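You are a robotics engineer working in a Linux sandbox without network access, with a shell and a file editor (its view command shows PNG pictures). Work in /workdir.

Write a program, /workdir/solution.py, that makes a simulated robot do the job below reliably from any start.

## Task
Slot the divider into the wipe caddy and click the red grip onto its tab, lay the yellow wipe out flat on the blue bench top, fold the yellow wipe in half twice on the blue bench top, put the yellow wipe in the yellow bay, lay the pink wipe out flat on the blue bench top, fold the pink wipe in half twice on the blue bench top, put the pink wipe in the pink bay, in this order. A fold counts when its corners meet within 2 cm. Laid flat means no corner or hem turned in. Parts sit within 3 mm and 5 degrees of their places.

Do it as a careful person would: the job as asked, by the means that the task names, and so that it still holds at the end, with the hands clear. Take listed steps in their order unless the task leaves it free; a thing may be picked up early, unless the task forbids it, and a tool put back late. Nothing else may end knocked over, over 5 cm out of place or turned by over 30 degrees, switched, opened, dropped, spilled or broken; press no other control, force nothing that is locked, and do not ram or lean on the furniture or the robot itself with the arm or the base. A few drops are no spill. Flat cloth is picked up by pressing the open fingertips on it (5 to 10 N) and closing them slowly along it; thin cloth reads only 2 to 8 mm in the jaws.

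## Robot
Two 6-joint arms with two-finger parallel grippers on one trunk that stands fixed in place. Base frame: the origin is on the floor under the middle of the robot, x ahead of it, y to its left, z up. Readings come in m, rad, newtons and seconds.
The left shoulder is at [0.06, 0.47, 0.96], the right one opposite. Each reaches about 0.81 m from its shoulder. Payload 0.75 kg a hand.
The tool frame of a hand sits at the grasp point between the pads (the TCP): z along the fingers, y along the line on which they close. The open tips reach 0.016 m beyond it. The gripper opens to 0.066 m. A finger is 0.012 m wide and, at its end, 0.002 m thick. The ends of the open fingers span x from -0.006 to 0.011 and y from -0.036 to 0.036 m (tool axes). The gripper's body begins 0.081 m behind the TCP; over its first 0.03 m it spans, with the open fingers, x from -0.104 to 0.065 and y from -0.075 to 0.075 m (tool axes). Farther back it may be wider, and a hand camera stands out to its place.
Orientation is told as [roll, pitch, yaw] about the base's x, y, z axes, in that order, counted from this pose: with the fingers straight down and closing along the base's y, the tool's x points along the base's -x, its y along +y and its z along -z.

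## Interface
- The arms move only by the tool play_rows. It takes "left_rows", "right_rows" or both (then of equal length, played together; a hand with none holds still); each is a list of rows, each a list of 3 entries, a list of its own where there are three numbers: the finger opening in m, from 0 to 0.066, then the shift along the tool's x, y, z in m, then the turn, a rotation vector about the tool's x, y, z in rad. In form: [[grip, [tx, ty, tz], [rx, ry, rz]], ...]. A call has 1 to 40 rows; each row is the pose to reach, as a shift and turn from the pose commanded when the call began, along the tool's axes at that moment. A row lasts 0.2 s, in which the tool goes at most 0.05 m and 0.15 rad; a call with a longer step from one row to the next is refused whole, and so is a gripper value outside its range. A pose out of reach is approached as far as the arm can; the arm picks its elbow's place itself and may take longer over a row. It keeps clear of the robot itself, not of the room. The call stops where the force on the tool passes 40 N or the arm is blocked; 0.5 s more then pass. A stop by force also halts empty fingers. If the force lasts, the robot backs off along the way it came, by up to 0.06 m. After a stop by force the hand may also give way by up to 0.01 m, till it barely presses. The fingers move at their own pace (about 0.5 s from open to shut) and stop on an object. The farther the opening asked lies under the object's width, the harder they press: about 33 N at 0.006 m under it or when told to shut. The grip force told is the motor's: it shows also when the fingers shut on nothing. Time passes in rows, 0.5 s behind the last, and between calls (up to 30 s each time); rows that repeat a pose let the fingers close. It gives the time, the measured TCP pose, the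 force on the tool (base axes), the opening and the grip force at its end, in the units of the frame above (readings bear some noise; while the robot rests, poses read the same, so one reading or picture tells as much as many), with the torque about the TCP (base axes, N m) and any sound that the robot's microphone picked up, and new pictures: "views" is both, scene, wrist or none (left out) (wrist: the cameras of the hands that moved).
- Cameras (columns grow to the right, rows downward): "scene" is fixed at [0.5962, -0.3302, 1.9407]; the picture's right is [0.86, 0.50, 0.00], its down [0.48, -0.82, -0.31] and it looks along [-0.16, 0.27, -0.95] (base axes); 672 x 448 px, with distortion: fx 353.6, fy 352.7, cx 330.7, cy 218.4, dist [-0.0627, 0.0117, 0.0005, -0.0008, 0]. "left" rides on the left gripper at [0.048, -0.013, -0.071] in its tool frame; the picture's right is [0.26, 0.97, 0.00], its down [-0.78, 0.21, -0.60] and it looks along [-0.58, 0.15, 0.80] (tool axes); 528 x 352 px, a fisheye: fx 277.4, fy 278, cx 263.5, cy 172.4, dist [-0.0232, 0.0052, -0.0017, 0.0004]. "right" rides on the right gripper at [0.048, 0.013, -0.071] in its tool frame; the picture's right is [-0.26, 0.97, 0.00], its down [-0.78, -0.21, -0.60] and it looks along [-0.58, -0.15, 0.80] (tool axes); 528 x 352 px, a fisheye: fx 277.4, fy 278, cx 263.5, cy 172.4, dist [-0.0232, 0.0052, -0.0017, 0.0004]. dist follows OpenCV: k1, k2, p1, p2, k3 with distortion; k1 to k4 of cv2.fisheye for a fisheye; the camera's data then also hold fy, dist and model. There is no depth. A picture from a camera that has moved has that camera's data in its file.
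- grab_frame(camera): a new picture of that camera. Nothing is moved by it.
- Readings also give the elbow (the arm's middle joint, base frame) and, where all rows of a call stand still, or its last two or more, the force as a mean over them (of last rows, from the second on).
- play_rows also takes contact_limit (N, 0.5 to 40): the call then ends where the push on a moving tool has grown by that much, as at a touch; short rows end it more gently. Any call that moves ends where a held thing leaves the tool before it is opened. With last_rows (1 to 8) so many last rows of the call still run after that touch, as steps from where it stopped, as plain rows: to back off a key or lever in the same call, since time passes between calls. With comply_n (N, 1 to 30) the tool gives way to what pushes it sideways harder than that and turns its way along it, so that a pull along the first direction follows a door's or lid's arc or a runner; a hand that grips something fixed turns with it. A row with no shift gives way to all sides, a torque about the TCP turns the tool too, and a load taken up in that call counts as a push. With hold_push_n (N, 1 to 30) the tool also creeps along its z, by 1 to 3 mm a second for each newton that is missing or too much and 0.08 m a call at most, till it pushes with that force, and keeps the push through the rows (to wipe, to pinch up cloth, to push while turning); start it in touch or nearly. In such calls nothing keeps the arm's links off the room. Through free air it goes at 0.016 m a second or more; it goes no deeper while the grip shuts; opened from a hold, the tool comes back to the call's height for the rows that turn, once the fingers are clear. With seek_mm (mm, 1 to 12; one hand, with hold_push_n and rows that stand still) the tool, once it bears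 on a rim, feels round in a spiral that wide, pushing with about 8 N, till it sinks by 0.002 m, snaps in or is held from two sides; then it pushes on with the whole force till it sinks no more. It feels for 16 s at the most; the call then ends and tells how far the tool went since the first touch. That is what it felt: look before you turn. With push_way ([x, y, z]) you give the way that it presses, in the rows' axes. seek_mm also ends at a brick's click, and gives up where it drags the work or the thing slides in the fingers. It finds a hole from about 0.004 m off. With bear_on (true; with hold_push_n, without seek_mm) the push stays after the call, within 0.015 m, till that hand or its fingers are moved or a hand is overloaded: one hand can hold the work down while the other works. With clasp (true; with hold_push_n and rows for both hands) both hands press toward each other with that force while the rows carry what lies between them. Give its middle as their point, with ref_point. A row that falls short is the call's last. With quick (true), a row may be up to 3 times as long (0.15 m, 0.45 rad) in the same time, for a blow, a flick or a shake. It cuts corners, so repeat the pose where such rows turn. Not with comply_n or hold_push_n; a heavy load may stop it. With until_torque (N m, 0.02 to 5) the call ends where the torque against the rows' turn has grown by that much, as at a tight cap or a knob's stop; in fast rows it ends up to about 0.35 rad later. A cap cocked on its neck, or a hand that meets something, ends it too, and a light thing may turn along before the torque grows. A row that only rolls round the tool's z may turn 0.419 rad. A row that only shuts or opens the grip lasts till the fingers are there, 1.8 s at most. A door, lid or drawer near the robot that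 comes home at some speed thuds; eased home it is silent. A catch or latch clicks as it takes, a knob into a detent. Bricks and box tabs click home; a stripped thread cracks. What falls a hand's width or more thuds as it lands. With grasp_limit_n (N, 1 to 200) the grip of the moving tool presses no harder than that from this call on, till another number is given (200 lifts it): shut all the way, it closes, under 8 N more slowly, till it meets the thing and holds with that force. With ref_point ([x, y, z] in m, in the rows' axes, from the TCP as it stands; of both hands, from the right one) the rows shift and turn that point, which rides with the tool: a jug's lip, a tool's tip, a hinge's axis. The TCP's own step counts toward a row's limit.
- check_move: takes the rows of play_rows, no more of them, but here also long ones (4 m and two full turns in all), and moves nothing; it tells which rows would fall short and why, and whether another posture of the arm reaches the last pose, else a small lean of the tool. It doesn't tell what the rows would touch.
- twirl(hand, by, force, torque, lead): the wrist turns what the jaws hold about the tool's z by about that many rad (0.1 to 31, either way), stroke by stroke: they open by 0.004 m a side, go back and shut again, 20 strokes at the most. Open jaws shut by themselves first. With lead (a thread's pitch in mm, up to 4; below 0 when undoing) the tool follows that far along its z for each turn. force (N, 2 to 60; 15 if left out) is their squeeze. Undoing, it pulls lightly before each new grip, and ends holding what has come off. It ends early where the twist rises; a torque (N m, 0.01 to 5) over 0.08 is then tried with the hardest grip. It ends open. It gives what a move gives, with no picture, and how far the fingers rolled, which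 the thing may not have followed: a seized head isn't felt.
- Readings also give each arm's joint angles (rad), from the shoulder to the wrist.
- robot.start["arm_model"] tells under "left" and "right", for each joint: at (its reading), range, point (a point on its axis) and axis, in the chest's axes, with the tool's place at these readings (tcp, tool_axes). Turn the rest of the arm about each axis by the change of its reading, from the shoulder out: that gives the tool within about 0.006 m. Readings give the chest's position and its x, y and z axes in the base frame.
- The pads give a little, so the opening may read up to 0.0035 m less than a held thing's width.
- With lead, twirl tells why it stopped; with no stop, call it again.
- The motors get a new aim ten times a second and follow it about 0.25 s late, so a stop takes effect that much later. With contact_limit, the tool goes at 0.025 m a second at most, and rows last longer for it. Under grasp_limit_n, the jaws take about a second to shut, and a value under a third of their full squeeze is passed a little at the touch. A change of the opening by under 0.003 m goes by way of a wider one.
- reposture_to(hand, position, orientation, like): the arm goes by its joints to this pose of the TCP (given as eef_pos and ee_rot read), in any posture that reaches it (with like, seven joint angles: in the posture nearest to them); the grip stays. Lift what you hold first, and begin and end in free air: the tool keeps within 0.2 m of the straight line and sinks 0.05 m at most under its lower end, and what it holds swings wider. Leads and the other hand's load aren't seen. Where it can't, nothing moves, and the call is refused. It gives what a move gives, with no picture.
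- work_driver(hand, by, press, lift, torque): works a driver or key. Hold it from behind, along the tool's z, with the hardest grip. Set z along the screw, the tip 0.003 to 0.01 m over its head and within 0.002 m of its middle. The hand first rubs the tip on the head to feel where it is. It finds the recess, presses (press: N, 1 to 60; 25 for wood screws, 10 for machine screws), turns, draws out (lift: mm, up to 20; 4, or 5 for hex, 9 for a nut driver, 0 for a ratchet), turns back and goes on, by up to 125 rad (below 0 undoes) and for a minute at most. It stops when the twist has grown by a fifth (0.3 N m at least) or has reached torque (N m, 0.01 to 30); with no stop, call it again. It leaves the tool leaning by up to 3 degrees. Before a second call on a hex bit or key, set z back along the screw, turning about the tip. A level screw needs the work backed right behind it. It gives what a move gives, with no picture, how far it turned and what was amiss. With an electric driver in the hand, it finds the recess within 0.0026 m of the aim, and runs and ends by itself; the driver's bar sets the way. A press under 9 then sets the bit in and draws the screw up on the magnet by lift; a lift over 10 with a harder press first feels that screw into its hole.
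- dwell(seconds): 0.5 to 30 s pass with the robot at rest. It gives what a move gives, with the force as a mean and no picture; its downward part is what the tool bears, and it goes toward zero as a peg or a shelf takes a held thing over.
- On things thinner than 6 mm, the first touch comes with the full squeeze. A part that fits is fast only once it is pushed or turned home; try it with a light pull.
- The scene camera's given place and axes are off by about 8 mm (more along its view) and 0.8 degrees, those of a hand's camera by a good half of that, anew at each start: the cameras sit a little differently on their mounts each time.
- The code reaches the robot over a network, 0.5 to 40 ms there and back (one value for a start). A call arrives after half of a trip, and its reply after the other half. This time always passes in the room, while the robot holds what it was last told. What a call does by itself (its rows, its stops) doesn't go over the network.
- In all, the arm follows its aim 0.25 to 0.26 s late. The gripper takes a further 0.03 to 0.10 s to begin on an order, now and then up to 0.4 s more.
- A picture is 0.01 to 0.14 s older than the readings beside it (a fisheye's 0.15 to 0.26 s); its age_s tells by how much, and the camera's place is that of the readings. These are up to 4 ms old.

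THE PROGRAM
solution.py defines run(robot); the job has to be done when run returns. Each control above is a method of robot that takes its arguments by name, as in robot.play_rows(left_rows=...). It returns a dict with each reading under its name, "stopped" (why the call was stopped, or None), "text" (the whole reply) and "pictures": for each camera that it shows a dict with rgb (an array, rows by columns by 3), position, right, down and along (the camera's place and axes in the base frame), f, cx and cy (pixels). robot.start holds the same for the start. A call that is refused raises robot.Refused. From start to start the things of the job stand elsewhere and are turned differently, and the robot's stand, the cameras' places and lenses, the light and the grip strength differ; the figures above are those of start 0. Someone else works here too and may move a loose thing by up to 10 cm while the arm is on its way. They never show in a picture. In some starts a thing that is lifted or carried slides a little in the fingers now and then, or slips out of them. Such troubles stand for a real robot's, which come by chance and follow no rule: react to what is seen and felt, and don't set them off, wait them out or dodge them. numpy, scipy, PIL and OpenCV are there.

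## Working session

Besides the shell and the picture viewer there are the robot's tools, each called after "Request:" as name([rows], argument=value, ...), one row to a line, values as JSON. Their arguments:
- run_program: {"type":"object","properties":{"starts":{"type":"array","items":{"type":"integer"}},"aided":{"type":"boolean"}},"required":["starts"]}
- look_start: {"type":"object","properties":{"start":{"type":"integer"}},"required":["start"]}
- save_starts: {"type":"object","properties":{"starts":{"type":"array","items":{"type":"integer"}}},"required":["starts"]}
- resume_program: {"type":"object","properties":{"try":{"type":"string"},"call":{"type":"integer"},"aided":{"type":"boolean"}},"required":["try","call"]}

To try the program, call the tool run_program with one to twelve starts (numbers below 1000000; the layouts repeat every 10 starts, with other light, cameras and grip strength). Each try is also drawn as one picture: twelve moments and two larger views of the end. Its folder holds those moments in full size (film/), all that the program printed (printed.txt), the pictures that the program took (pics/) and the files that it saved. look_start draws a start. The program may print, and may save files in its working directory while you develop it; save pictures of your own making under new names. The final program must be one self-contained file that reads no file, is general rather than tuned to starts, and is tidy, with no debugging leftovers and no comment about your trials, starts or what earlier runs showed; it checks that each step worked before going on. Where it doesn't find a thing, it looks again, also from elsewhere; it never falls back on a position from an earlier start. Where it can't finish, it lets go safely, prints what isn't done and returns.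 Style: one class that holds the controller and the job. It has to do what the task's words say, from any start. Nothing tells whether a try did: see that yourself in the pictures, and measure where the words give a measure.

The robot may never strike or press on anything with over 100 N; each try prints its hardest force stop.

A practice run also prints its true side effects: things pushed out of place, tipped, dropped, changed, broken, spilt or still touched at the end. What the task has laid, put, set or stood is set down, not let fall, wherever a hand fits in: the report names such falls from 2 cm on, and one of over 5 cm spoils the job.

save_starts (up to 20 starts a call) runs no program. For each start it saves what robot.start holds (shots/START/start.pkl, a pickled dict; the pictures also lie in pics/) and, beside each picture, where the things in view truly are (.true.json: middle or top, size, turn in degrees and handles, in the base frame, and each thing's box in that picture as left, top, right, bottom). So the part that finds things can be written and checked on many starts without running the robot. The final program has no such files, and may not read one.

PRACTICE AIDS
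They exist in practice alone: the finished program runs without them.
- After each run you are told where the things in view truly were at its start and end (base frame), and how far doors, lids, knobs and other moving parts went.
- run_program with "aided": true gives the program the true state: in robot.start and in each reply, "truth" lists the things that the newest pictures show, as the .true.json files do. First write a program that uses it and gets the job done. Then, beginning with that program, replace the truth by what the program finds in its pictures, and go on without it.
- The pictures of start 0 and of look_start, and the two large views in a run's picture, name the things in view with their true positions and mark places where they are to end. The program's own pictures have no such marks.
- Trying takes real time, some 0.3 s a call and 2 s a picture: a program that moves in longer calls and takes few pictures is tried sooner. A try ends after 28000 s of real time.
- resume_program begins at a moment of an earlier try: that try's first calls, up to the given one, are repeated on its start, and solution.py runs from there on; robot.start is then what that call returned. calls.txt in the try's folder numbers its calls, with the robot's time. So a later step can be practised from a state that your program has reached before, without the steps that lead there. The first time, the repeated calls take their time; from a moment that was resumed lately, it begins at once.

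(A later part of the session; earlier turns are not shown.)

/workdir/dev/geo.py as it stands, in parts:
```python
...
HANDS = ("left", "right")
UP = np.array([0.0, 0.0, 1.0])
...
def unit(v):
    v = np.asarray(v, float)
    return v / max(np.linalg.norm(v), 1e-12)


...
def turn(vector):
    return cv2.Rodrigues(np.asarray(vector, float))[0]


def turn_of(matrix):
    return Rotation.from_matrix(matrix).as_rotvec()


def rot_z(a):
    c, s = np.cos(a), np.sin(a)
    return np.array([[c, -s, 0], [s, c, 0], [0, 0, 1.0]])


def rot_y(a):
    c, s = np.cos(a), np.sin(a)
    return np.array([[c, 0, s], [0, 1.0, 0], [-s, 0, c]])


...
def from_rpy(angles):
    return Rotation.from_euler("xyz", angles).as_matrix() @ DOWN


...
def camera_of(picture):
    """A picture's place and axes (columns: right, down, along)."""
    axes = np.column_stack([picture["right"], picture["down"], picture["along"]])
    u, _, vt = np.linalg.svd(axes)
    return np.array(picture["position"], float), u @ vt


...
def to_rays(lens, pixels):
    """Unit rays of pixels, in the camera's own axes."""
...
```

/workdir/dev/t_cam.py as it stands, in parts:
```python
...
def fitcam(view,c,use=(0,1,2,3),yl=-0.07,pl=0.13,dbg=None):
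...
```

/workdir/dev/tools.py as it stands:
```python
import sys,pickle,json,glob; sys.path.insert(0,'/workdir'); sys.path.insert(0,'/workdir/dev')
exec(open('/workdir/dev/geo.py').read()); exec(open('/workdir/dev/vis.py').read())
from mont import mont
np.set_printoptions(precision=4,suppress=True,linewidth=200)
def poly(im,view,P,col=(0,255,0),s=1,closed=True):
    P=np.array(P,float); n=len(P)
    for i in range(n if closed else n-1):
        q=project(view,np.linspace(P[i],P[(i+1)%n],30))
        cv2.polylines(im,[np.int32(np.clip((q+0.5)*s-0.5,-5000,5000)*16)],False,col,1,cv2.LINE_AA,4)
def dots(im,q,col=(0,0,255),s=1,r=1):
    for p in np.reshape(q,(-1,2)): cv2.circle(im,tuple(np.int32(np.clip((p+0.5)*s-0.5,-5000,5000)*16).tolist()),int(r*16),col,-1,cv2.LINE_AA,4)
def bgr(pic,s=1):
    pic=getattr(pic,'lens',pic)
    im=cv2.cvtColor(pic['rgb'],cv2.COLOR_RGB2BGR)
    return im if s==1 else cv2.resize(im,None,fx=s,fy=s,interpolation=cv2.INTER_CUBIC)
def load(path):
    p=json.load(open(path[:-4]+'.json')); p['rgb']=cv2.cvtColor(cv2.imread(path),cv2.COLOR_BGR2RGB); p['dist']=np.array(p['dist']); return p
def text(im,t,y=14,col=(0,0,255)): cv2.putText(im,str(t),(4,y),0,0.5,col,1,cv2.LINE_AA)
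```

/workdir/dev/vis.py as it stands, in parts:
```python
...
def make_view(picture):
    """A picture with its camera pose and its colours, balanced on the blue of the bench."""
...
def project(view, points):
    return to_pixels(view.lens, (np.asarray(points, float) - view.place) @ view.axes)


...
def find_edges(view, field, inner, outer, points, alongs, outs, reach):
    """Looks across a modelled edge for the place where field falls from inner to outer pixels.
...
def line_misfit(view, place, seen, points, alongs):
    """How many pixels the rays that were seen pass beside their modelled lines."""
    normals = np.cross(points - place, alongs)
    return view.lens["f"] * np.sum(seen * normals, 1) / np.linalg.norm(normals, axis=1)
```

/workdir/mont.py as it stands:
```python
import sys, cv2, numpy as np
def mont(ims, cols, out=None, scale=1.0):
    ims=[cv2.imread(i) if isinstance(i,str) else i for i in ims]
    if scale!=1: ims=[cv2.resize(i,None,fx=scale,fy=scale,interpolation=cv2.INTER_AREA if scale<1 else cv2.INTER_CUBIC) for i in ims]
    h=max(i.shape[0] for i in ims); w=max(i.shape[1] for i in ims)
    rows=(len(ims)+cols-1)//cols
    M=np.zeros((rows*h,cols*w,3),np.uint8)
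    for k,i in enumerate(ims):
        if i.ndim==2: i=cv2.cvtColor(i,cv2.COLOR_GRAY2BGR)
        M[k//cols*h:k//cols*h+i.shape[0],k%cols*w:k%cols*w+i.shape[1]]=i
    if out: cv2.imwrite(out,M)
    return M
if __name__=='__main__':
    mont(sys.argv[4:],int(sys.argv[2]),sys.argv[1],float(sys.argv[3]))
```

```bash
cd /workdir; cat > dev/t_err.py <<'E'
from t_cam import *
D=[]
for s,c in ((13,(0.455,-0.25)),(5,(0.505,-0.25)),(0,(0.455,-0.25)),(6,(0.455,-0.25))):
    L=pickle.load(open(f'runs/007_start{s}/log.pkl','rb')); prev={}
    for i,e in enumerate(L):
        pq=prev.get(e['h']); prev[e['h']]=e['qm']
        if e['h'] not in e['last']['pictures']: continue
        v=make_view(e['last']['pictures'][e['h']]); p0,R0=v.place,v.axes
        x,n,Q,sd=fitcam(v,c)
        p,R=e['meas']
        D.append(dict(s=s,h=e['h'],q=e['qm'],qc=e['qc'],dq=e['qm']-pq,p=p,R=R,p0=p0,R0=R0,x=x,sd=sd,i=i,n=n,f=e['last'][e['h']+'_wrist_force']))
pickle.dump(D,open('v/camerr.pkl','wb'))
E
python3 dev/t_err.py; cat > dev/t_err2.py <<'E'
from tools import *
np.set_printoptions(precision=1)
D=pickle.load(open('v/camerr.pkl','rb'))
def jac(d):
    q=d['q']; S=np.array([0.06,0.47 if d['h']=='left' else -0.47,0.96])
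    R1=rot_z(q[0]); E=S+R1@rot_y(q[1])@[0,0,0.3058]; R3=R1@rot_y(q[1]+q[2]); W=E+R3@[0,0,0.3]; R4=R3@rot_z(q[3]); R5=R4@rot_y(q[4])
    ax=[UP,R1[:,1],R1[:,1],R3[:,2],R4[:,1],R5[:,2]]; pt=[S,S,E,W,W,W]
    return np.array([np.r_[np.cross(a,d['p0']-p),a] for a,p in zip(ax,pt)]).T,ax,pt,E,W
for s in (13,5,0,6):
  for h in ('right','left'):
    DD=[d for d in D if d['s']==s and d['h']==h and d['sd'][:3].max()<0.002]
    for mode in (0,1,2,3):
        A=[];B=[]
        for d in DD:
            J,ax,pt,E,W=jac(d); R=d['R']; Z=np.zeros((3,3))
            cols=[np.block([[R,Z],[Z,R]])]
            if mode>=1: cols.append(J[:,:5])
            if mode>=2:
                g=[np.cross(W-0.0*R[:,2]-p,-UP)@a for a,p in zip(ax[1:3],pt[1:3])]+[np.cross(R[:,2]*0.1,-UP)@ax[k] for k in (3,4)]
                cols.append(J[:,1:5]*g*3)
            if mode>=3: cols.append(J*np.sign(d['dq']))
            M=np.hstack(cols); w=np.r_[[1000]*3,[200]*3]
            A.append(M*w[:,None]); B.append(d['x']*w)
        A=np.vstack(A);B=np.concatenate(B); n=A.shape[1]
        x=np.linalg.lstsq(np.vstack([A,np.eye(n)*30]),np.r_[B,np.zeros(n)],rcond=None)[0]; r=(A@x-B).reshape(-1,6)
        print(s,h,len(DD),mode,'rms mm',r[:,:3].std(0),'deg',np.degrees(r[:,3:].std(0)/200),1000*x)
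for d in D:
    if d['s']==5 and d['h']=='right' and d['i']<16: print(d['q'],np.sign(d['dq']),1000*d['x'][:3],np.degrees(d['R'].T@d['x'][3:]),1000*d['sd'][:3].max())
E
python3 dev/t_err2.py
```

```text
13 right 21 0 rms mm [2.9 5.1 2.3] deg [1.3 0.7 0.7] [ -3.1   1.    1.1 -26.1  21.   -0.8]
13 right 21 1 rms mm [1.5 5.  2. ] deg [0.3 0.2 0.2] [ -1.1   0.8   3.1 -19.2   3.  -50.  -22.    3.9 -12.1  47.9  26. ]
13 right 21 2 rms mm [1.4 4.9 2.1] deg [0.3 0.2 0.2] [ -1.1   1.    3.8 -19.7   2.9 -50.  -22.1  -3.3   6.6  47.9  30.1   4.8 -24.1   9.4 -28.4]
13 right 21 3 rms mm [1.5 4.8 1.9] deg [0.4 0.3 0.3] [ -1.5   1.1   3.8 -20.1   2.1 -50.7 -22.5  -9.6   1.1  49.3  30.8  10.3 -16.7  43.2 -27.    1.2  -1.4   1.8   3.3  -0.8   1.7]
13 left 11 0 rms mm [4.9 8.2 2. ] deg [0.8 0.4 0.5] [ 5.7  3.5 -6.4 28.5  5.1 22.9]
13 left 11 1 rms mm [4.6 6.5 1.6] deg [0.3 0.3 0.5] [  1.7   0.4   8.2   7.6  -4.9  49.   16.2 -20.  -14.9 -21.7  59.2]
13 left 11 2 rms mm [4.6 6.4 1.5] deg [0.3 0.3 0.5] [  1.6   0.8   9.6   7.6  -4.5  48.3  15.7 -28.5 -55.3 -21.6  58.8   2.3  51.4  -0.3   2.7]
13 left 11 3 rms mm [4.1 6.  1.3] deg [0.5 0.6 0.4] [  2.1   0.    6.6  15.5  -1.3  48.2  15.5 -30.  -54.1 -19.3  46.2  13.1  49.   51.4   5.9   0.2 -11.5  -1.6  10.5   1.7   0.7]
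5 right 22 0 rms mm [1.  7.4 2.2] deg [0.3 0.3 0.2] [ 0.2  3.8  0.8 -2.4 -2.1  4.5]
5 right 22 1 rms mm [1.2 7.5 2.2] deg [0.3 0.2 0.1] [  1.3   3.6   1.6  -4.7  -2.7   7.7   0.5   4.7 -12.7  -4.6  12.5]
5 right 22 2 rms mm [1.1 7.3 2.4] deg [0.3 0.2 0.2] [  1.2   3.7   2.6  -5.1  -3.3   7.4   0.4  -3.2  14.5  -4.3  16.6   5.1 -35.3  36.9 -13.4]
5 right 22 3 rms mm [1.1 7.1 2.5] deg [0.3 0.2 0.2] [  1.8   3.6   1.9  -5.2  -2.5   6.7   0.   -3.5  17.9  -3.3  14.1   7.5 -41.4  56.2  12.6  -2.6  -0.6   1.3   2.9   4.6  -1.5]
5 left 11 0 rms mm [3.4 8.7 3.1] deg [0.4 0.3 0.4] [-1.9  4.8  6.2  2.4 -9.4 37.7]
5 left 11 1 rms mm [3.1 8.4 3.3] deg [0.3 0.2 0.3] [ -4.3   2.5   6.9  -3.4  -7.4  53.4  10.9  -0.4  -2.7 -11.9   5.7]
5 left 11 2 rms mm [3.  8.3 3.3] deg [0.3 0.2 0.4] [ -4.3   2.4   4.3  -5.1  -8.3  54.   11.2  33.3 -33.5 -12.4   3.1 -17.5  32.6   5.2   1.6]
5 left 11 3 rms mm [3.4 7.5 3.3] deg [0.4 0.4 0.4] [ -3.3  -0.5   2.9   0.6  -8.   53.8  11.2  36.6 -23.8  -9.3   1.   -8.7   2.8 -22.9  16.6  -5.2  -9.7  -5.6   0.8   1.7  -4.1]
0 right 21 0 rms mm [2.9 6.1 3.3] deg [1.2 1.4 1. ] [  2.4   2.    0.5  18.7  -4.4 -59. ]
0 right 21 1 rms mm [2.3 5.5 1.6] deg [0.3 0.2 0.3] [  1.2   3.   -0.7  -0.    9.6  11.6  26.4   4.4  -7.5 -75.3   3.2]
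0 right 21 2 rms mm [2.1 5.3 1.9] deg [0.3 0.2 0.3] [  1.1   3.2   0.9  -0.7   9.6  11.6  26.2 -11.2  29.4 -75.4   8.9  10.1 -47.4   3.8 -18.9]
0 right 21 3 rms mm [1.9 5.3 1.5] deg [0.3 0.3 0.3] [  1.3   3.1   0.4  -0.5   9.1  10.7  26.  -14.    9.  -74.3   7.5  13.8 -22.2  24.7   0.2  -0.4  -0.    4.1   2.5  -1.1   0.5]
0 left 12 0 rms mm [2.5 6.6 4.7] deg [1.1 1.6 1.4] [ -1.4  -2.1   0.5 -34.9  36.1  85.5]
0 left 12 1 rms mm [2.5 6.5 2.4] deg [0.2 0.4 0.3] [  1.   -3.2   6.4   4.    1.4  18.6 -25.8  -1.8 -15.2  87.5  21.2]
0 left 12 2 rms mm [2.4 6.5 2.3] deg [0.2 0.5 0.2] [  1.1  -3.4   3.6   4.    0.2  18.8 -25.6  23.6 -29.2  87.8  19.6 -11.9  12.6 -10.2 -19.4]
0 left 12 3 rms mm [2.  6.1 2. ] deg [0.3 0.6 0.3] [  1.3  -4.2   1.5   9.5   1.   18.4 -26.   16.9 -35.3  90.4   7.8   0.2  18.8  20.7   3.7  -0.5  -9.4   0.3   6.8   7.5  -1.1]
6 right 21 0 rms mm [2.  4.3 2.5] deg [0.7 0.8 0.5] [  3.9  -4.5  -2.3   7.3  -2.7 -74.6]
6 right 21 1 rms mm [1.7 3.9 1.8] deg [0.3 0.2 0.2] [  3.3  -4.3  -2.8  -2.4   4.9 -35.5  15.7   2.7  -5.6 -39.9   2.7]
6 right 21 2 rms mm [1.6 3.8 1.8] deg [0.3 0.2 0.2] [  3.2  -4.1  -1.1  -2.9   5.3 -35.4  15.5 -14.8  20.2 -40.1   7.6  11.  -32.8   9.7 -13.7]
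6 right 21 3 rms mm [1.4 3.8 1.5] deg [0.3 0.3 0.2] [  3.2  -4.   -1.3  -3.2   4.7 -36.   15.3 -19.    5.4 -39.6   6.8  15.3 -14.4  14.3   7.8   0.3  -0.3   3.7   0.7  -0.3  -0.3]
6 left 11 0 rms mm [1.5 3.1 2.8] deg [0.2 0.3 0.2] [  3.1  -6.9  -1.4  -6.2  -2.3 -14.2]
6 left 11 1 rms mm [2.2 2.6 1.8] deg [0.1 0.2 0.2] [  3.1  -7.9   7.3  -1.6  -3.8 -17.2  -0.5 -16.4  -0.7   6.5  15.1]
6 left 11 2 rms mm [2.  2.4 1.6] deg [0.1 0.3 0.2] [  3.2  -7.8   3.9  -1.4  -4.1 -17.8  -0.7  14.6 -34.4   7.2  11.9 -15.5  37.5  15.1 -33.9]
6 left 11 3 rms mm [1.8 2.  1. ] deg [0.2 0.4 0.2] [  3.9  -8.7   1.9   2.7  -2.6 -18.4  -1.1  12.8 -41.8   8.6   4.9  -6.   42.6  21.2 -30.6  -1.9  -8.1   1.8   3.3   3.6  -2.8]
[0.2 0.4 1.9 0.6 0.5 0.9] [-1.  1.  1.  1. -1.  1.] [3.2 1.9 1.5] [0.2 0.3 0.2] 0.29990054824394413
[ 0.9  0.8  1.1 -0.4  0.9  1.8] [ 1.  1. -1. -1.  1.  1.] [3.2 2.9 1.8] [ 0.3 -0.3  0.3] 0.4453414457390543
[-0.   0.4  1.6  0.1  0.6  0.9] [-1. -1.  1.  1. -1. -1.] [-0.4  3.3 -2.8] [-0.3 -0.2  0. ] 14.427696675296968
[0.6 0.3 2.1 0.2 0.4 0.9] [ 1. -1.  1.  1. -1. -1.] [1.5 2.3 2. ] [0.1 0.2 0.3] 0.2567030606722484
[ 0.4  0.3  1.6  0.1  0.9 -1.5] [-1.  1. -1. -1.  1. -1.] [ 0.1  0.6 -0.5] [-0.8 -0.3  0.3] 0.318345770699686
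[ 0.5  0.6  1.6 -0.1  0.7 -0.6] [ 1.  1. -1. -1. -1.  1.] [-0.2  1.4  0.5] [-0.5  0.1  0.2] 0.2285115529720077
[0.3 0.4 1.6 0.1 1.  0.4] [-1. -1.  1.  1.  1.  1.] [1.5 1.3 1. ] [-0.3  0.2  0.2] 0.30332388151025536
[ 1.   0.4  1.9 -0.4  0.5  1.5] [ 1.  1.  1. -1. -1.  1.] [1.5 2.7 1.9] [ 0.2 -0.   0.3] 0.6269857113100203
[-0.   0.6  1.4  0.1  0.9  0.9] [-1.  1. -1.  1.  1. -1.] [-0.2  2.1 -2. ] [-0.2 -0.1 -0.1] 14.337763251836213
[-0.   0.   2.1  0.   1.   0.9] [ 1. -1.  1. -1.  1. -1.] [ 5.8  2.6 -2.5] [ 0.  -0.2  0.2] 2.532693850302006
[ 1.   0.6  1.5 -0.1  0.9  1.2] [ 1.  1. -1. -1. -1.  1.] [ 4.   1.4 -3.2] [ 0.2 -0.5  0.2] 0.4748013828829372
[ 0.5  0.7  1.2  0.1  1.1 -0.9] [-1.  1. -1.  1.  1. -1.] [-1.2  1.2  0.9] [-0.7  0.2  0.5] 0.5210765438562673
[1.2 0.8 0.8 0.  1.5 1.4] [ 1.  1. -1. -1.  1.  1.] [2.5 1.9 0.7] [ 0.2 -0.2  0.1] 1.2078215174512743
[ 1.1  1.1  0.6 -0.2  1.1  2.1] [-1.  1. -1. -1. -1.  1.] [ 5.3 31.3 -1. ] [ 0.6 -0.9  0.4] 1.2182385836131129
```

```bash
cd /workdir; cat > dev/t_err3.py <<'E'
exec(open('dev/t_err2.py').read().split('for s in (13')[0])
for s in (13,5,0,6):
  for h in ('right','left'):
    DD=[d for d in D if d['s']==s and d['h']==h and d['sd'][:3].max()<0.001]
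    if len(DD)<6: print(s,h,len(DD)); continue
    for mode in (1,2,3):
        A=[];B=[]
        for d in DD:
            J,ax,pt,E,W=jac(d); R=d['R']; Z=np.zeros((3,3))
            cols=[np.block([[R,Z],[Z,R*0.1]]),J]
            if mode>=2:
                g=[np.cross(W-p,-UP)@a for a,p in zip(ax[1:3],pt[1:3])]+[np.cross(R[:,2]*0.3,-UP)@ax[k] for k in (3,4)]
                cols.append(J[:,1:5]*g)
            if mode>=3: cols.append(J*np.sign(d['dq'])*0.3)
            M=np.hstack(cols); w=np.r_[[1000]*3,[200]*3]
            A.append(M*w[:,None]); B.append(d['x']*w)
        A=np.vstack(A);B=np.concatenate(B); n=A.shape[1]
        x=least_squares(lambda x:np.r_[A@x-B,x*20]*2,np.zeros(n),loss='soft_l1').x; r=(A@x-B).reshape(-1,6)
        print(s,h,len(DD),mode,'med mm',np.median(abs(r[:,:3]),0),'deg %s'%np.array2string(np.degrees(np.median(abs(r[:,3:]),0)/200),precision=2),1000*x)
        if mode==2: print('      out',[(d['i'],round(e[1]),d['n']) for d,e in zip(DD,r) if abs(e[:3]).max()>4])
E
python3 dev/t_err3.py
```

```text
13 right 17 1 med mm [0.7 0.5 0.9] deg [0.12 0.1  0.08] [  -2.6    2.6    0.4 -179.    26.4   -2.7  -22.4    6.6   -9.3   50.1   22.8  -52.7]
13 right 17 2 med mm [0.7 0.5 0.9] deg [0.11 0.08 0.08] [  -2.6    2.6    0.4 -180.6   24.1   -2.7  -22.4    5.5   -9.9   50.    23.7  -52.6    2.8    2.4   13.8  -13.1]
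      out []
13 right 17 3 med mm [0.8 0.4 0.9] deg [0.1  0.07 0.09] [  -2.6    2.6    0.3 -181.3   23.9   -2.7  -22.4    4.   -11.1   50.2   23.3  -52.7    7.7    7.6   17.6  -11.7   -0.8   -1.     1.5    1.4   -0.5    0.7]
13 left 6 1 med mm [0.6 0.7 0.4] deg [0.07 0.13 0.16] [ -1.5   0.7  -7.2  73.9  -5.1   2.    9.1  -2.2   3.5 -17.7  20.7  38. ]
13 left 6 2 med mm [0.6 0.7 0.3] deg [0.06 0.13 0.16] [ -1.4   0.7  -6.7  75.8  -5.1   2.    9.1  -6.9   3.5 -17.6  21.3  38.    6.2   1.9   0.2   0.7]
      out []
13 left 6 3 med mm [0.4 0.3 0.2] deg [0.04 0.07 0.06] [ -0.7  -0.3  -8.6  88.8   7.5   2.    8.8   1.8  -2.3 -16.7  20.5  36.1   1.9  -1.5  12.7   2.8  -6.2   0.5   0.7   3.1  -3.6 -13.6]
5 right 17 1 med mm [0.5 0.6 0.9] deg [0.07 0.11 0.07] [ -0.4   1.8  -0.  -40.5 -36.2   0.5  -0.2   4.7  -9.9  -0.4  13.    4.6]
5 right 17 2 med mm [0.6 0.5 0.9] deg [0.08 0.1  0.07] [ -0.4   1.8   0.1 -41.3 -35.4   0.5  -0.2   3.9  -9.   -0.5  12.4   4.7   1.1  -3.7  -5.1  12. ]
      out [(17, -4, [(0, 0), (21, 0.41), (61, 0.06), (30, 0.48)])]
5 right 17 3 med mm [0.5 0.6 0.8] deg [0.08 0.13 0.06] [ -0.2   2.   -0.2 -43.5 -34.5   0.5  -0.5   4.  -12.2  -0.4  12.3   4.2   3.7   5.3  -2.2   6.   -2.    1.5   3.8   0.6  -0.9  -2.4]
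5 left 6 1 med mm [0.5 0.5 0.2] deg [0.1  0.11 0.12] [ -5.9   2.6   4.6  -6.5  -4.6   2.2   5.6 -10.5  19.1  -9.9 -13.4  46.4]
5 left 6 2 med mm [0.5 0.6 0.2] deg [0.09 0.1  0.12] [ -5.9   2.6   4.   -7.   -4.    2.2   5.7  -6.4  18.7  -9.9 -14.2  46.4  -4.8  -1.5  -1.3   0.3]
      out [(48, -26, [(55, 0.36), (23, 0.26), (71, 0.31), (36, 1.8)])]
5 left 6 3 med mm [0.2 0.2 0.2] deg [0.1  0.07 0.08] [ -4.7   2.8   6.   -6.3   8.3   2.3   2.3  -3.9   9.4 -11.5  -7.9  45.6  -6.9  -2.6  -8.8   3.7  -9.6  -1.2  -2.7   7.4  -1.7  -7.3]
0 right 16 1 med mm [1.1 0.5 0.8] deg [0.11 0.15 0.06] [  0.3   1.2  -2.7   0.9  85.1   1.1  26.7   6.6  -4.5 -74.2   1.1  10.3]
0 right 16 2 med mm [0.7 0.7 0.4] deg [0.1  0.11 0.08] [  0.3   1.4  -1.8  -5.7  85.3   1.1  26.7  -3.4  12.2 -74.8   3.   10.8  20.9 -66.3  -5.7   8.8]
      out []
0 right 16 3 med mm [0.6 0.5 0.4] deg [0.13 0.17 0.11] [  0.5   1.3  -2.3  -5.3  88.    1.2  26.8  -1.   -0.  -74.5   2.2  10.7  17.9 -21.2   0.6   6.3  -3.    2.1   5.8   2.6  -2.3  -0.5]
0 left 6 1 med mm [0.9 0.5 0.1] deg [0.04 0.06 0.2 ] [ -1.7  -2.1   1.6   4.7  -9.4   1.2 -29.7   1.4  -3.   88.8  13.   12.4]
0 left 6 2 med mm [0.9 0.4 0.2] deg [0.04 0.03 0.19] [ -1.7  -2.    2.7   8.5 -10.7   1.1 -29.9  -7.1  -1.7  89.1  15.2  12.1  10.8   0.7  -2.9  -8.7]
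      out []
0 left 6 3 med mm [0.8 0.4 0.2] deg [0.03 0.1  0.16] [ -1.   -3.1  -0.4  15.4   6.1   1.1 -30.2   7.1  -8.3  89.7  11.5  11.1   0.7  -3.    6.5 -10.6  -7.2   2.1   2.4   3.    2.2 -11.2]
6 right 18 1 med mm [0.8 0.5 0.5] deg [0.12 0.1  0.11] [  2.   -3.3  -4.6 -21.2  43.8  -1.8  16.    5.3  -4.3 -39.9   0.7 -35.2]
6 right 18 2 med mm [0.6 0.6 0.4] deg [0.13 0.07 0.11] [  2.1  -3.2  -3.5 -23.9  45.6  -1.8  16.   -5.8   9.5 -39.9   3.5 -35.2  20.9 -54.1   5.    0.8]
      out [(20, -17, [(22, 0.17), (32, 0.42), (31, 0.17), (14, 1.36)])]
6 right 18 3 med mm [0.6 0.4 0.6] deg [0.13 0.1  0.09] [  2.2  -3.1  -3.3 -23.9  43.1  -1.8  15.8  -7.4  -0.5 -39.8   4.  -35.7  23.7 -16.7 -11.    2.9  -1.    2.6   6.4  -4.8  -1.2  -1.1]
6 left 5
```

```bash
cd /workdir; cat > dev/t_lag.py <<'E'
exec(open('dev/t_err2.py').read().split('for s in (13')[0])
for s in (13,5,0,6,None):
  DD=[d for d in D if s is None or d['s']==s]
  for j in range(6):
    A=[];B=[]
    for d in DD:
        if abs(d['dq'][j])<0.03: continue
        J,ax,pt,E,W=jac(d); q=d['q']
        A.append([1,np.sign(d['dq'][j])]+([np.sin(q[1]),np.sin(q[1]+q[2])] if j in(1,2) and s is None else [])+([np.cross(d['R'][:,2],-UP)@ax[j]] if j in(3,4) and s is None else [])); B.append(1000*(d['q'][j]-d['qc'][j]))
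    A=np.array(A);B=np.array(B); x=np.linalg.lstsq(A,B,rcond=None)[0]
    print(s,j,x,'%.1f'%(A@x-B).std(),end=' | ' if s is not None else '\n')
  print()
ims=[]
for s,i in ((13,14),(13,18),(5,14)):
    L=pickle.load(open(f'runs/005_start{s}/log.pkl','rb')); pic=L[i]['last']['pictures']['right']
    v=make_view(pic); im=bgr(pic); im=np.uint8(255*(im/255.)**0.5); im=cv2.resize(im,None,fx=2,fy=2,interpolation=cv2.INTER_CUBIC)
    p,R=L[i]['meas']; g=L[i]['last']['right_opening']/2
    for sg in (-1,1): dots(im,project(v,[p+R@[x,sg*(g+y),0.016] for x in(-0.006,0.011) for y in (0,0.003)]),s=2,r=2)
    ims.append(im[120:704,200:900])
mont(ims,3,'v/a.png',0.9)
E
python3 dev/t_lag.py
```

```text
13 0 [-0.4 -3.8] 3.4 | 13 1 [13.  -5.2] 5.4 | 13 2 [11.  -8.5] 6.4 | 13 3 [ 0.2 -2.7] 5.0 | 13 4 [ 0.6 -2.9] 4.0 | 13 5 [-1.6 -2.9] 7.9 | 
5 0 [-0.  -2.4] 2.8 | 5 1 [12.7 -5.5] 4.7 | 5 2 [10.7 -9.1] 7.6 | 5 3 [ 0.8 -2.3] 4.1 | 5 4 [ 1.3 -2.8] 4.7 | 5 5 [-0.7 -3.3] 6.0 | 
0 0 [-0.1 -2.9] 5.3 | 0 1 [12.6 -4.7] 7.1 | 0 2 [10.  -7.9] 10.5 | 0 3 [-0.2 -2.5] 4.9 | 0 4 [ 2.5 -0.6] 6.9 | 0 5 [-0.6 -4. ] 7.9 | 
6 0 [ 0.3 -2.4] 2.5 | 6 1 [13.2 -5. ] 4.9 | 6 2 [10.9 -6.6] 6.7 | 6 3 [-0.7 -2.1] 4.8 | 6 4 [ 0.8 -1.1] 4.5 | 6 5 [ 0.7 -4.6] 6.1 | 
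None 0 [-0.1 -2.9] 3.7
None 1 [ 1.2 -7.1  5.9 10.5] 5.4
None 2 [-7.4 -5.1  9.3 15.7] 7.7
None 3 [ 0.2 -1.  18. ] 4.4
None 4 [-0.  -1.6  5. ] 5.3
None 5 [-0.6 -3.7] 7.1
```

View /workdir/v/a.png

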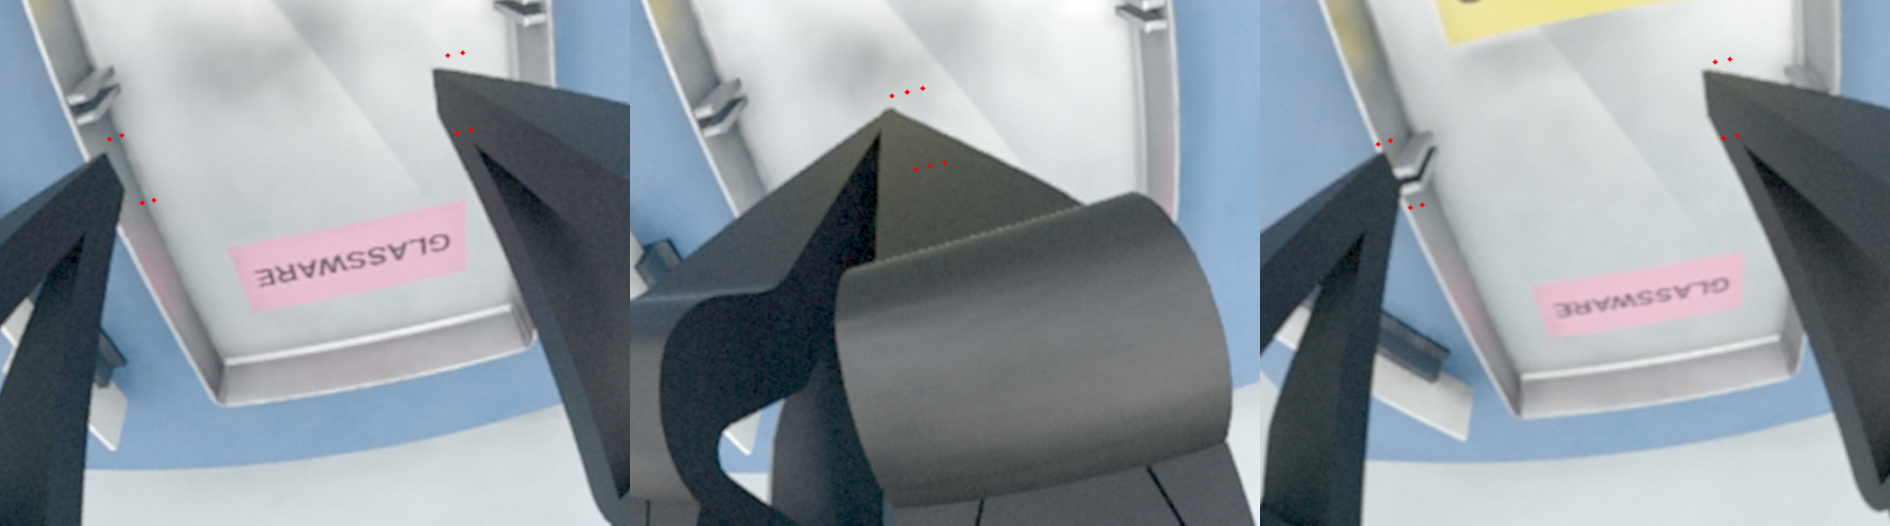

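```bash
cd /workdir; cat > dev/t_finger.py <<'E'
from tools import *
# mounts found by hand-eye fit (translation, rotation) as priors; finger lines as unknowns
prior={13:[-2.6,2.6,0.4,-17.9,2.6,-0.3],5:[-0.4,1.8,0,-4,-3.6,0],0:[0.3,1.3,-2.2,0,8.5,0.1],6:[2,-3.3,-4,-2.2,4.4,-0.2]}
obs=[]
for s in prior:
    L=pickle.load(open(f'runs/005_start{s}/log.pkl','rb'))
    for i in (3,6,8,10,11,15,16,17,19):
        e=L[i]; v=make_view(e['last']['pictures']['right']); p,R=e['meas']
        obs.append(SimpleNamespace(s=s,v=v,m=(R.T@(v.place-p),R.T@v.axes),g=e['last']['right_opening']/2))
def lines(f,g):
    xa,za,xb,zb,da,t,dc,yc,y0=f; out=[]
    for sg in (-1,1):
        y=g+y0
        for a,b,o in (([xb,y,zb],[xb+da*0.05,y,zb-0.05],[-1,-1,0]),([xa,y,za],[xb,y,zb],[0,-1,1]),([xa,y+t,za],[xa+dc*0.02,y+t+yc*0.02,za-0.02],[1,1,0])):
            a,b,o=(np.array(k)*[1,sg,1] for k in (a,b,o)); T=np.linspace(0.12,0.88,8)[:,None]
            out.append((a+(b-a)*T,np.tile(unit(b-a),(8,1)),np.tile(unit(o),(8,1))))
    return [np.concatenate(k) for k in zip(*out)]
x=np.r_[0.008,0.016,-0.004,0.016,-0.15,0.001,0.1,0.45,0,np.array(list(prior.values())).ravel()/1000]; x0=x.copy()
def cam(o,x):
    k=9+6*list(prior).index(o.s); return o.m[0]+x[k:k+3],turn(x[k+3:k+6])@o.m[1]
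for reach in (20,12,6,3,3):
    for o in obs:
        o.v.place,o.v.axes=cam(o,x); P,A,N=lines(x[:9],o.g); lg=np.log(o.v.light)
        o.idx,o.q=find_edges(o.v,-o.v.light,o.v.light<85,o.v.light>95,P,A,N,reach); o.seen=to_rays(o.v.lens,o.q)
    def res(x):
        r=[]
        for o in obs:
            p,R=cam(o,x); P,A,N=lines(x[:9],o.g); r.append(line_misfit(o.v,p,o.seen@R.T,P[o.idx],A[o.idx]))
        return np.r_[np.concatenate(r)/(0.15*reach),(x-x0)[9:]/np.tile([0.0004]*3+[0.001,0.001,0.002],4),(x-x0)[:9]/[.01,.01,.01,.01,1,.003,1,1,.002]]
    o_=least_squares(res,x,loss='soft_l1',x_scale=0.01,max_nfev=15); x=o_.x; print(np.median(abs(o_.fun))*0.15*reach,x[:9])
print((x[9:]*1000).reshape(4,6).round(1))
ims=[]
for o in (obs[0],obs[6],obs[12]):
    im=bgr(o.v,2); dots(im,project(o.v,lines(x[:9],o.g)[0]),(0,255,0),2); dots(im,o.q,s=2); ims.append(im[120:704,200:900])
mont(ims,3,'v/a.png',0.8)
E
python3 dev/t_finger.py
```

```text
1.2072706500199895 [ 0.0071  0.0205 -0.0039  0.0193 -0.1731 -0.0024  0.2078  0.418   0.0013]
1.0949918364448685 [ 0.0071  0.02   -0.0038  0.02   -0.1626 -0.002   0.2262  0.3871  0.0012]
0.9649751530095321 [ 0.0074  0.0192 -0.0034  0.0193 -0.1596 -0.0019  0.2249  0.3983  0.0009]
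0.7572425783047838 [ 0.0078  0.018  -0.0027  0.0183 -0.164  -0.0012  0.2239  0.3945  0.0005]
0.7257010540239685 [ 0.0079  0.0177 -0.0025  0.0179 -0.1671 -0.0008  0.2259  0.3772  0.0004]
[[ -1.7   0.3   1.7 -40.5   0.4  -6.9]
 [ -1.1   0.6  -0.9 -24.5  -4.    6.8]
 [  0.4  -0.8  -2.4 -20.4   8.6 -12.5]
 [  1.9  -3.9  -3.9 -17.    6.8   1.3]]
```

View /workdir/v/a.png

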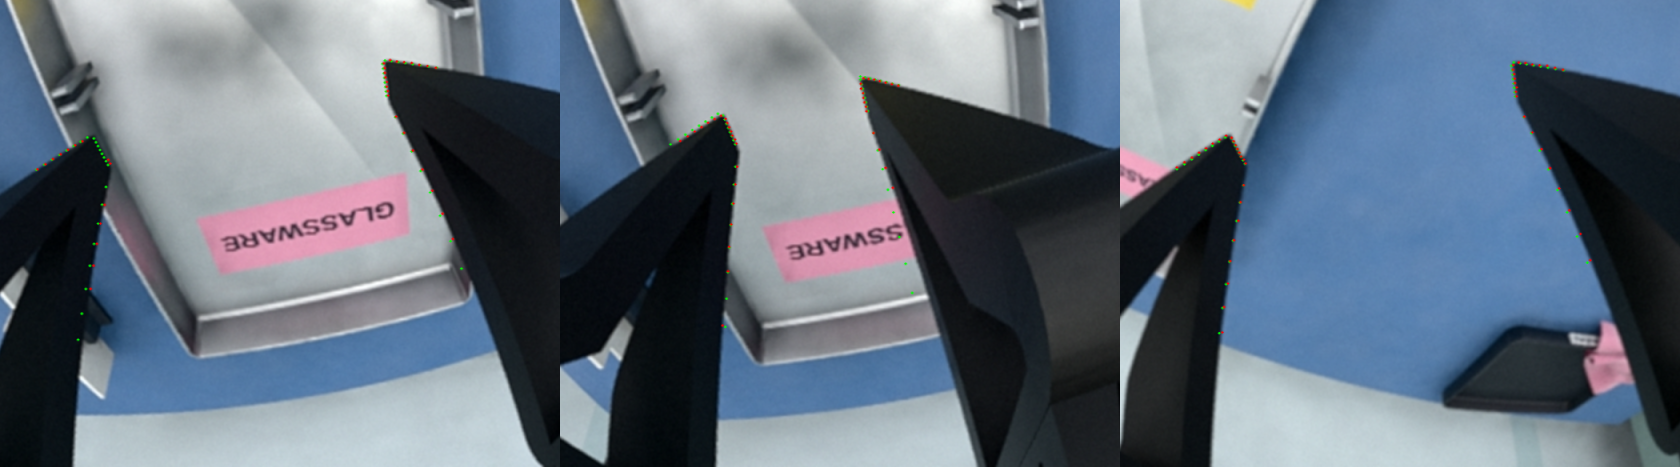

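```bash
cd /workdir; python3 - <<'E'
s=open('dev/t_finger.py').read()
s=s.replace("xa,za,xb,zb,da,t,dc,yc,y0=f","xa,za,xb,zb,da,t,dc,yc,ya=f; y0=0").replace("[xb+da*0.05,y,zb-0.05]","[xb+da*0.035,y+ya*0.035,zb-0.035]").replace("[.01,.01,.01,.01,1,.003,1,1,.002]","[.01,.01,.01,.01,1,.003,1,1,.2]")
s=s.replace("(3,6,8,10,11,15,16,17,19)","(3,6,8,10,11,15,16,19)").replace("np.tile([0.0004]*3+[0.001,0.001,0.002],4)","np.tile([0.0002]*3+[0.0005,0.0005,0.001],4)")
s+='''
for o in obs[:8]:
    p,R=cam(o,x); P,A,N=lines(x[:9],o.g); e=line_misfit(o.v,p,o.seen@R.T,P[o.idx],A[o.idx]); print(o.g,[round(float(np.median(e[o.idx//8==k])),1) if (o.idx//8==k).any() else None for k in range(6)])
'''
open('dev/t_finger.py','w').write(s)
E
python3 dev/t_finger.py
```

```text
0.9212361091464012 [ 0.0077  0.0169 -0.0021  0.0157 -0.359   0.0007  0.1928  0.4651  0.0931]
0.8114661435597443 [ 0.0077  0.0164 -0.002   0.0163 -0.3526  0.0011  0.2022  0.4388  0.0921]
0.7096108753956615 [ 0.0078  0.0162 -0.0021  0.0163 -0.3477  0.0008  0.2042  0.4339  0.092 ]
0.6053093878455886 [ 0.008   0.0162 -0.0022  0.0162 -0.3409  0.0004  0.2051  0.4289  0.0903]
0.6079356333122012 [ 0.0079  0.0163 -0.0022  0.0162 -0.3433  0.0005  0.2018  0.4338  0.0913]
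[[ -2.4   2.3   2.2 -18.    2.7  -1.1]
 [ -1.4   2.6  -0.6  -4.   -3.7  10.2]
 [  0.3   1.3  -2.3   0.1   8.4  -9.2]
 [  2.   -2.4  -3.9  -2.2   4.5   3.8]]
0.033 [-1.1, -1.6, -0.5, 0.1, 0.0, -0.2]
0.033 [2.4, 1.9, 1.4, None, None, 0.0]
0.033 [0.1, -1.8, 2.3, -2.7, -1.5, None]
0.033 [0.6, 0.9, -0.4, 2.2, 1.8, 0.6]
0.033 [1.2, 0.4, 1.0, 2.7, 2.6, -0.3]
0.02495 [-0.6, -0.3, -0.8, -0.1, -0.2, 0.1]
0.01505 [-1.4, -0.7, -2.0, -0.0, -0.1, 0.9]
0.033 [-1.2, None, -0.1, -0.4, -0.4, -0.8]
```

```bash
cd /workdir; python3 - <<'E'
import sys; sys.path.insert(0,'/workdir/dev')
from tools import *
np.set_printoptions(precision=2)
for run in ('005','007'):
  L=pickle.load(open(f'runs/{run}_start13/log.pkl','rb')); R0=None
  for e in L[2:11]:
    v=make_view(e['last']['pictures']['right']); p,R=e['meas']; M=R.T@v.axes
    if R0 is None: R0=M
    d=(v.light<70)[60:200,100:400]; n,lab,st,_=cv2.connectedComponentsWithStats(np.uint8(d)); 
    k=lab[139,10]; ys,xs=np.nonzero(lab==k); 
    print(1000*R.T@(v.place-p),1000*turn_of(M@R0.T),ys.min(),xs.max(),e['last']['right_opening'])
for s in range(6):
    st=pickle.load(open(f'shots/{s}/start.pkl','rb'))
    for h in HANDS:
        c,A=camera_of(st['pictures'][h]); R=from_rpy(st[h+'_ee_rot']); print(s,h,1000*R.T@(c-st[h+'_eef_pos']),(R.T@A).T.round(3).ravel().tolist(),st['pictures'][h]['cx'])
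E
```

```text
[ 47.    13.24 -70.06] [0. 0. 0.] 86 68 0.066
[ 47.05  13.24 -69.8 ] [-0.2  -0.53  1.29] 62 70 0.066
[ 46.79  13.1  -70.15] [-0.43 -0.75  0.8 ] 86 67 0.066
[ 47.37  11.56 -70.21] [-2.25 -0.02  1.39] 86 68 0.066
[ 47.49  11.91 -69.85] [-0.86 -0.77  1.38] 85 68 0.066
[ 48.6   13.71 -69.84] [ 0.5  -1.23 -0.7 ] 86 67 0.066
[ 48.62  13.8  -69.92] [ 0.72 -2.73  0.09] 86 67 0.066
[ 47.24  12.67 -69.7 ] [-2.22 -0.56  1.75] 86 68 0.066
[ 47.11  12.56 -70.24] [ 0.06 -0.56  1.17] 86 68 0.066
[ 48.04  13.44 -69.61] [0. 0. 0.] 85 68 0.066
[ 48.    13.24 -69.52] [-2.02  0.43  0.13] 86 67 0.066
[ 48.33  13.35 -69.51] [-1.69  0.31 -0.72] 86 68 0.066
[ 47.69  13.36 -69.68] [-0.53  1.46 -0.82] 86 68 0.066
[ 47.98  12.08 -69.3 ] [-1.31 -0.4   0.13] 86 68 0.066
[ 47.27  12.46 -69.43] [-0.87  1.29 -0.8 ] 86 68 0.066
[ 47.13  13.   -70.01] [-1.66  1.57 -0.32] 85 71 0.066
[ 47.74  12.81 -69.45] [-0.75 -0.82 -0.02] 80 68 0.066
[ 47.85  13.56 -69.51] [-1.02 -0.31 -0.1 ] 86 68 0.066
0 left [ 48.75 -13.41 -70.65] [0.255, 0.967, 0.001, -0.776, 0.205, -0.597, -0.577, 0.152, 0.802] 263.5
0 right [ 48.07  11.44 -70.04] [-0.257, 0.967, 0.001, -0.775, -0.205, -0.598, -0.578, -0.155, 0.802] 263.5
1 left [ 48.5  -11.93 -70.86] [0.255, 0.967, -0.001, -0.776, 0.204, -0.596, -0.576, 0.153, 0.803] 263.5
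1 right [ 49.08  13.15 -70.06] [-0.255, 0.967, 0.001, -0.776, -0.204, -0.597, -0.577, -0.153, 0.802] 263.5
2 left [ 47.95 -13.34 -71.01] [0.256, 0.967, 0.001, -0.775, 0.206, -0.597, -0.577, 0.152, 0.802] 263.5
2 right [ 47.71  11.97 -70.15] [-0.257, 0.966, 0.001, -0.776, -0.206, -0.596, -0.576, -0.154, 0.803] 263.5
3 left [ 49.28 -12.92 -70.82] [0.255, 0.967, -0.001, -0.777, 0.205, -0.595, -0.575, 0.152, 0.804] 263.5
3 right [ 48.92  12.35 -70.04] [-0.256, 0.967, 0.001, -0.777, -0.205, -0.595, -0.575, -0.153, 0.804] 263.5
4 left [ 48.85 -12.87 -70.87] [0.254, 0.967, -0.001, -0.776, 0.204, -0.597, -0.577, 0.152, 0.803] 263.5
4 right [ 48.28  11.53 -69.73] [-0.255, 0.967, -0.0, -0.777, -0.205, -0.596, -0.576, -0.152, 0.803] 263.5
5 left [ 49.17 -12.65 -70.88] [0.255, 0.967, -0.0, -0.776, 0.204, -0.596, -0.577, 0.152, 0.803] 263.5
5 right [ 48.62  12.14 -70.23] [-0.257, 0.966, 0.0, -0.776, -0.206, -0.596, -0.576, -0.153, 0.803] 263.5
```

```bash
cd /workdir; cat > dev/t_err4.py <<'E'
exec(open('dev/t_err2.py').read().split('for s in (13')[0])
np.set_printoptions(precision=2)
def fk(q,h):
    S=np.array([0.06,0.47 if h=='left' else -0.47,0.96]); R1=rot_z(q[0]); R3=R1@rot_y(q[1]+q[2]); R=R3@rot_z(q[3])@rot_y(q[4])@rot_z(q[5])
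    return S+R1@rot_y(q[1])[:,2]*0.30584+R3[:,2]*0.3+R[:,2]*0.19975,R
for s in (13,5,0,6):
    h='right'; L=pickle.load(open(f'runs/007_start{s}/log.pkl','rb'))
    DD=[d for d in D if d['s']==s and d['h']==h and d['sd'][:3].max()<0.0007]
    for d in DD:
        a=L[d['i']]['last']['right_joint angles']; d['fk']=fk([a[0],a[1]+0.1956,a[3]-0.1956,a[4],a[5],a[6]],h)
    print('fk-vs-read',np.mean([1000*(d['fk'][0]-d['p']) for d in DD],0),np.std([1000*(d['fk'][0]-d['p']) for d in DD],0),np.std([1000*turn_of(d['fk'][1]@d['R'].T) for d in DD],0))
    for src in ('cam','tcp','fk'):
        A=[];B=[]
        M0=DD[0]['R'].T@DD[0]['R0']
        for d in DD:
            J,ax,pt,E,W=jac(d); R=d['R']; Z=np.zeros((3,3))
            cols=[np.block([[R,Z],[Z,R*0.1]]),J]
            g=[np.cross(W-p,-UP)@a for a,p in zip(ax[1:3],pt[1:3])]
            cols.append(J[:,1:3]*g)
            M=np.hstack(cols); w=np.r_[[1000]*3,[200]*3]
            tp,tR=d['p0']+d['x'][:3],turn(d['x'][3:])@d['R0']
            p,R=(d['p'],d['R']) if src=='tcp' else d['fk']
            bp,bR=(d['p0'],d['R0']) if src=='cam' else (p+R@[0.048,0.013,-0.070],R@M0)
            A.append(M*w[:,None]); B.append(np.r_[tp-bp,turn_of(tR@bR.T)]*w)
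        A=np.vstack(A);B=np.concatenate(B); n=A.shape[1]
        x=least_squares(lambda x:np.r_[A@x-B,x*10]*2,np.zeros(n),loss='soft_l1').x; r=(A@x-B).reshape(-1,6)
        print(s,src,len(DD),'med mm',np.median(abs(r[:,:3]),0),np.degrees(np.median(abs(r[:,3:]),0)/200),(1000*x).round(1))
E
python3 dev/t_err4.py
```

```text
fk-vs-read [-0.22  0.03 -0.02] [0.2  0.3  0.24] [1.15 1.04 0.99]
13 cam 14 med mm [0.58 0.38 0.63] [0.08 0.07 0.07] [  -2.3    2.4    0.5 -178.7   40.3   -5.1  -22.4   10.8   -8.6   52.3   22.8  -54.3  -13.    -4.5]
13 tcp 14 med mm [0.41 0.44 0.66] [0.08 0.09 0.05] [  -2.5    2.1    0.7 -193.    43.8   -5.1  -22.6   12.9   -9.8   52.3   24.5  -54.8  -12.7  -13.7]
13 fk 14 med mm [0.51 0.49 0.71] [0.07 0.08 0.06] [  -2.6    2.     0.6 -187.1   32.9   -5.   -22.8   14.9  -11.6   52.8   24.1  -54.5  -17.1   -6.6]
fk-vs-read [-0.12 -0.13 -0.05] [0.25 0.32 0.34] [1.02 1.17 1.11]
5 cam 15 med mm [0.69 0.34 0.76] [0.05 0.16 0.05] [ -0.5   1.6   0.3 -44.4 -33.9   0.6  -0.2   5.5 -10.9   0.1  13.5   4.   -5.7   5.8]
5 tcp 15 med mm [0.57 0.3  0.61] [0.07 0.13 0.05] [ -0.4   1.3  -0.7 -41.4 -18.1   0.8  -0.7   4.7  -7.   -0.6  10.3   4.2  -6.    8.1]
5 fk 15 med mm [0.6  0.33 0.74] [0.03 0.12 0.06] [ -0.5   1.5  -0.6 -46.3 -26.3   0.6  -1.1   4.6 -10.9  -0.3  10.9   4.1  -5.8  21.4]
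fk-vs-read [-0.1  -0.15  0.03] [0.27 0.35 0.34] [1.12 1.14 1.04]
0 cam 15 med mm [0.43 0.58 0.47] [0.11 0.12 0.11] [  0.2   1.1  -1.1  -7.7  90.6   1.4  27.4  -4.7  12.6 -74.7   5.1  11.   18.8 -66.9]
0 tcp 15 med mm [0.65 0.48 0.51] [0.14 0.14 0.1 ] [  0.4   0.7  -2.2  -3.8  94.8   1.3  25.6  -3.2  14.2 -74.8   1.9   9.9  15.7 -61.3]
0 fk 15 med mm [0.42 0.38 0.59] [0.13 0.1  0.08] [  0.5   0.8  -2.1  -8.6  91.2   1.4  25.5  -0.8  13.1 -74.6   1.7   9.7  10.  -58.3]
fk-vs-read [-0.05 -0.02  0.13] [0.23 0.26 0.32] [0.91 0.67 1.07]
6 cam 15 med mm [0.52 0.35 0.48] [0.16 0.08 0.07] [  1.9  -3.2  -3.7 -22.4  50.3  -2.7  15.8  -3.    7.2 -39.    2.5 -35.7  13.1 -41.1]
6 tcp 15 med mm [0.61 0.5  0.51] [0.12 0.1  0.07] [  1.9  -3.7  -4.3 -23.8  43.5  -2.7  14.2  -3.    8.2 -38.6   0.9 -37.   13.2 -40.8]
6 fk 15 med mm [0.46 0.53 0.52] [0.12 0.11 0.08] [  2.   -3.7  -4.2 -20.4  36.6  -2.7  14.1  -1.    5.9 -38.2   0.6 -36.4   9.6 -33. ]
```

```bash
cd /workdir; python3 - <<'E'
s=open('dev/t_finger.py').read()
s=s.replace("prior={13:[-2.6,2.6,0.4,-17.9,2.6,-0.3],5:[-0.4,1.8,0,-4,-3.6,0],0:[0.3,1.3,-2.2,0,8.5,0.1],6:[2,-3.3,-4,-2.2,4.4,-0.2]}",
"prior={13:[-2.5,2.1,0.7,-19.3,4.4,-0.3],5:[-0.4,1.3,-0.7,-4.1,-1.8,0],0:[0.4,0.7,-2.2,-0.4,9.5,0.1],6:[1.9,-3.7,-4.3,-2.4,4.4,-0.2]}")
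s=s.replace("    for i in (3,6","    e=pickle.load(open(f'runs/007_start{s}/log.pkl','rb'))[2]; M0=e['meas'][1].T@camera_of(e['last']['pictures']['right'])[1]\n    for i in (3,6").replace("m=(R.T@(v.place-p),R.T@v.axes)","m=(np.array([0.048,0.013,-0.070]),M0)")
s=s.replace("np.tile([0.0002]*3+[0.0005,0.0005,0.001],4)","np.tile([0.0002]*3+[0.0005,0.0005,0.002],4)")
open('dev/t_finger.py','w').write(s)
E
python3 dev/t_finger.py
```

```text
0.23739930107961743 [ 0.0075  0.0165 -0.0021  0.0157 -0.3566  0.0016  0.2005  0.4373  0.0947]
0.18800285880473 [ 0.0075  0.016  -0.002   0.0161 -0.3543  0.0021  0.2043  0.4251  0.0945]
0.11543434206833786 [ 0.0075  0.0159 -0.0021  0.0161 -0.3585  0.0022  0.2029  0.4299  0.0972]
0.10104948700378491 [ 0.0075  0.0159 -0.0021  0.016  -0.3576  0.0023  0.203   0.4289  0.0973]
0.09963325498000561 [ 0.0075  0.0159 -0.0021  0.016  -0.3574  0.0022  0.2042  0.4277  0.0971]
[[ -2.9   2.4   1.3 -19.1   4.3  -1.7]
 [ -0.4   1.5  -0.6  -4.1  -1.8   5.2]
 [  0.7   0.2  -2.5  -0.    9.6  -7. ]
 [  1.9  -3.6  -4.5  -2.3   4.4   1.4]]
0.033 [-0.1, -0.9, 0.1, 0.0, -0.2, -0.0]
0.033 [-0.0, 0.1, 0.0, 0.1, 1.6, -0.1]
0.033 [0.0, 0.1, -0.1, 0.0, -0.1, -0.0]
0.033 [-0.0, -0.1, -0.0, 0.1, -0.1, -0.1]
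0.033 [0.1, 0.0, 0.0, 0.1, -0.1, -0.1]
0.02495 [0.1, 0.2, 0.1, -0.1, -0.3, -0.0]
0.01505 [-0.0, -0.0, -0.1, 0.4, 0.2, 0.2]
0.033 [-0.1, None, 0.1, 0.0, -0.2, -0.0]
```

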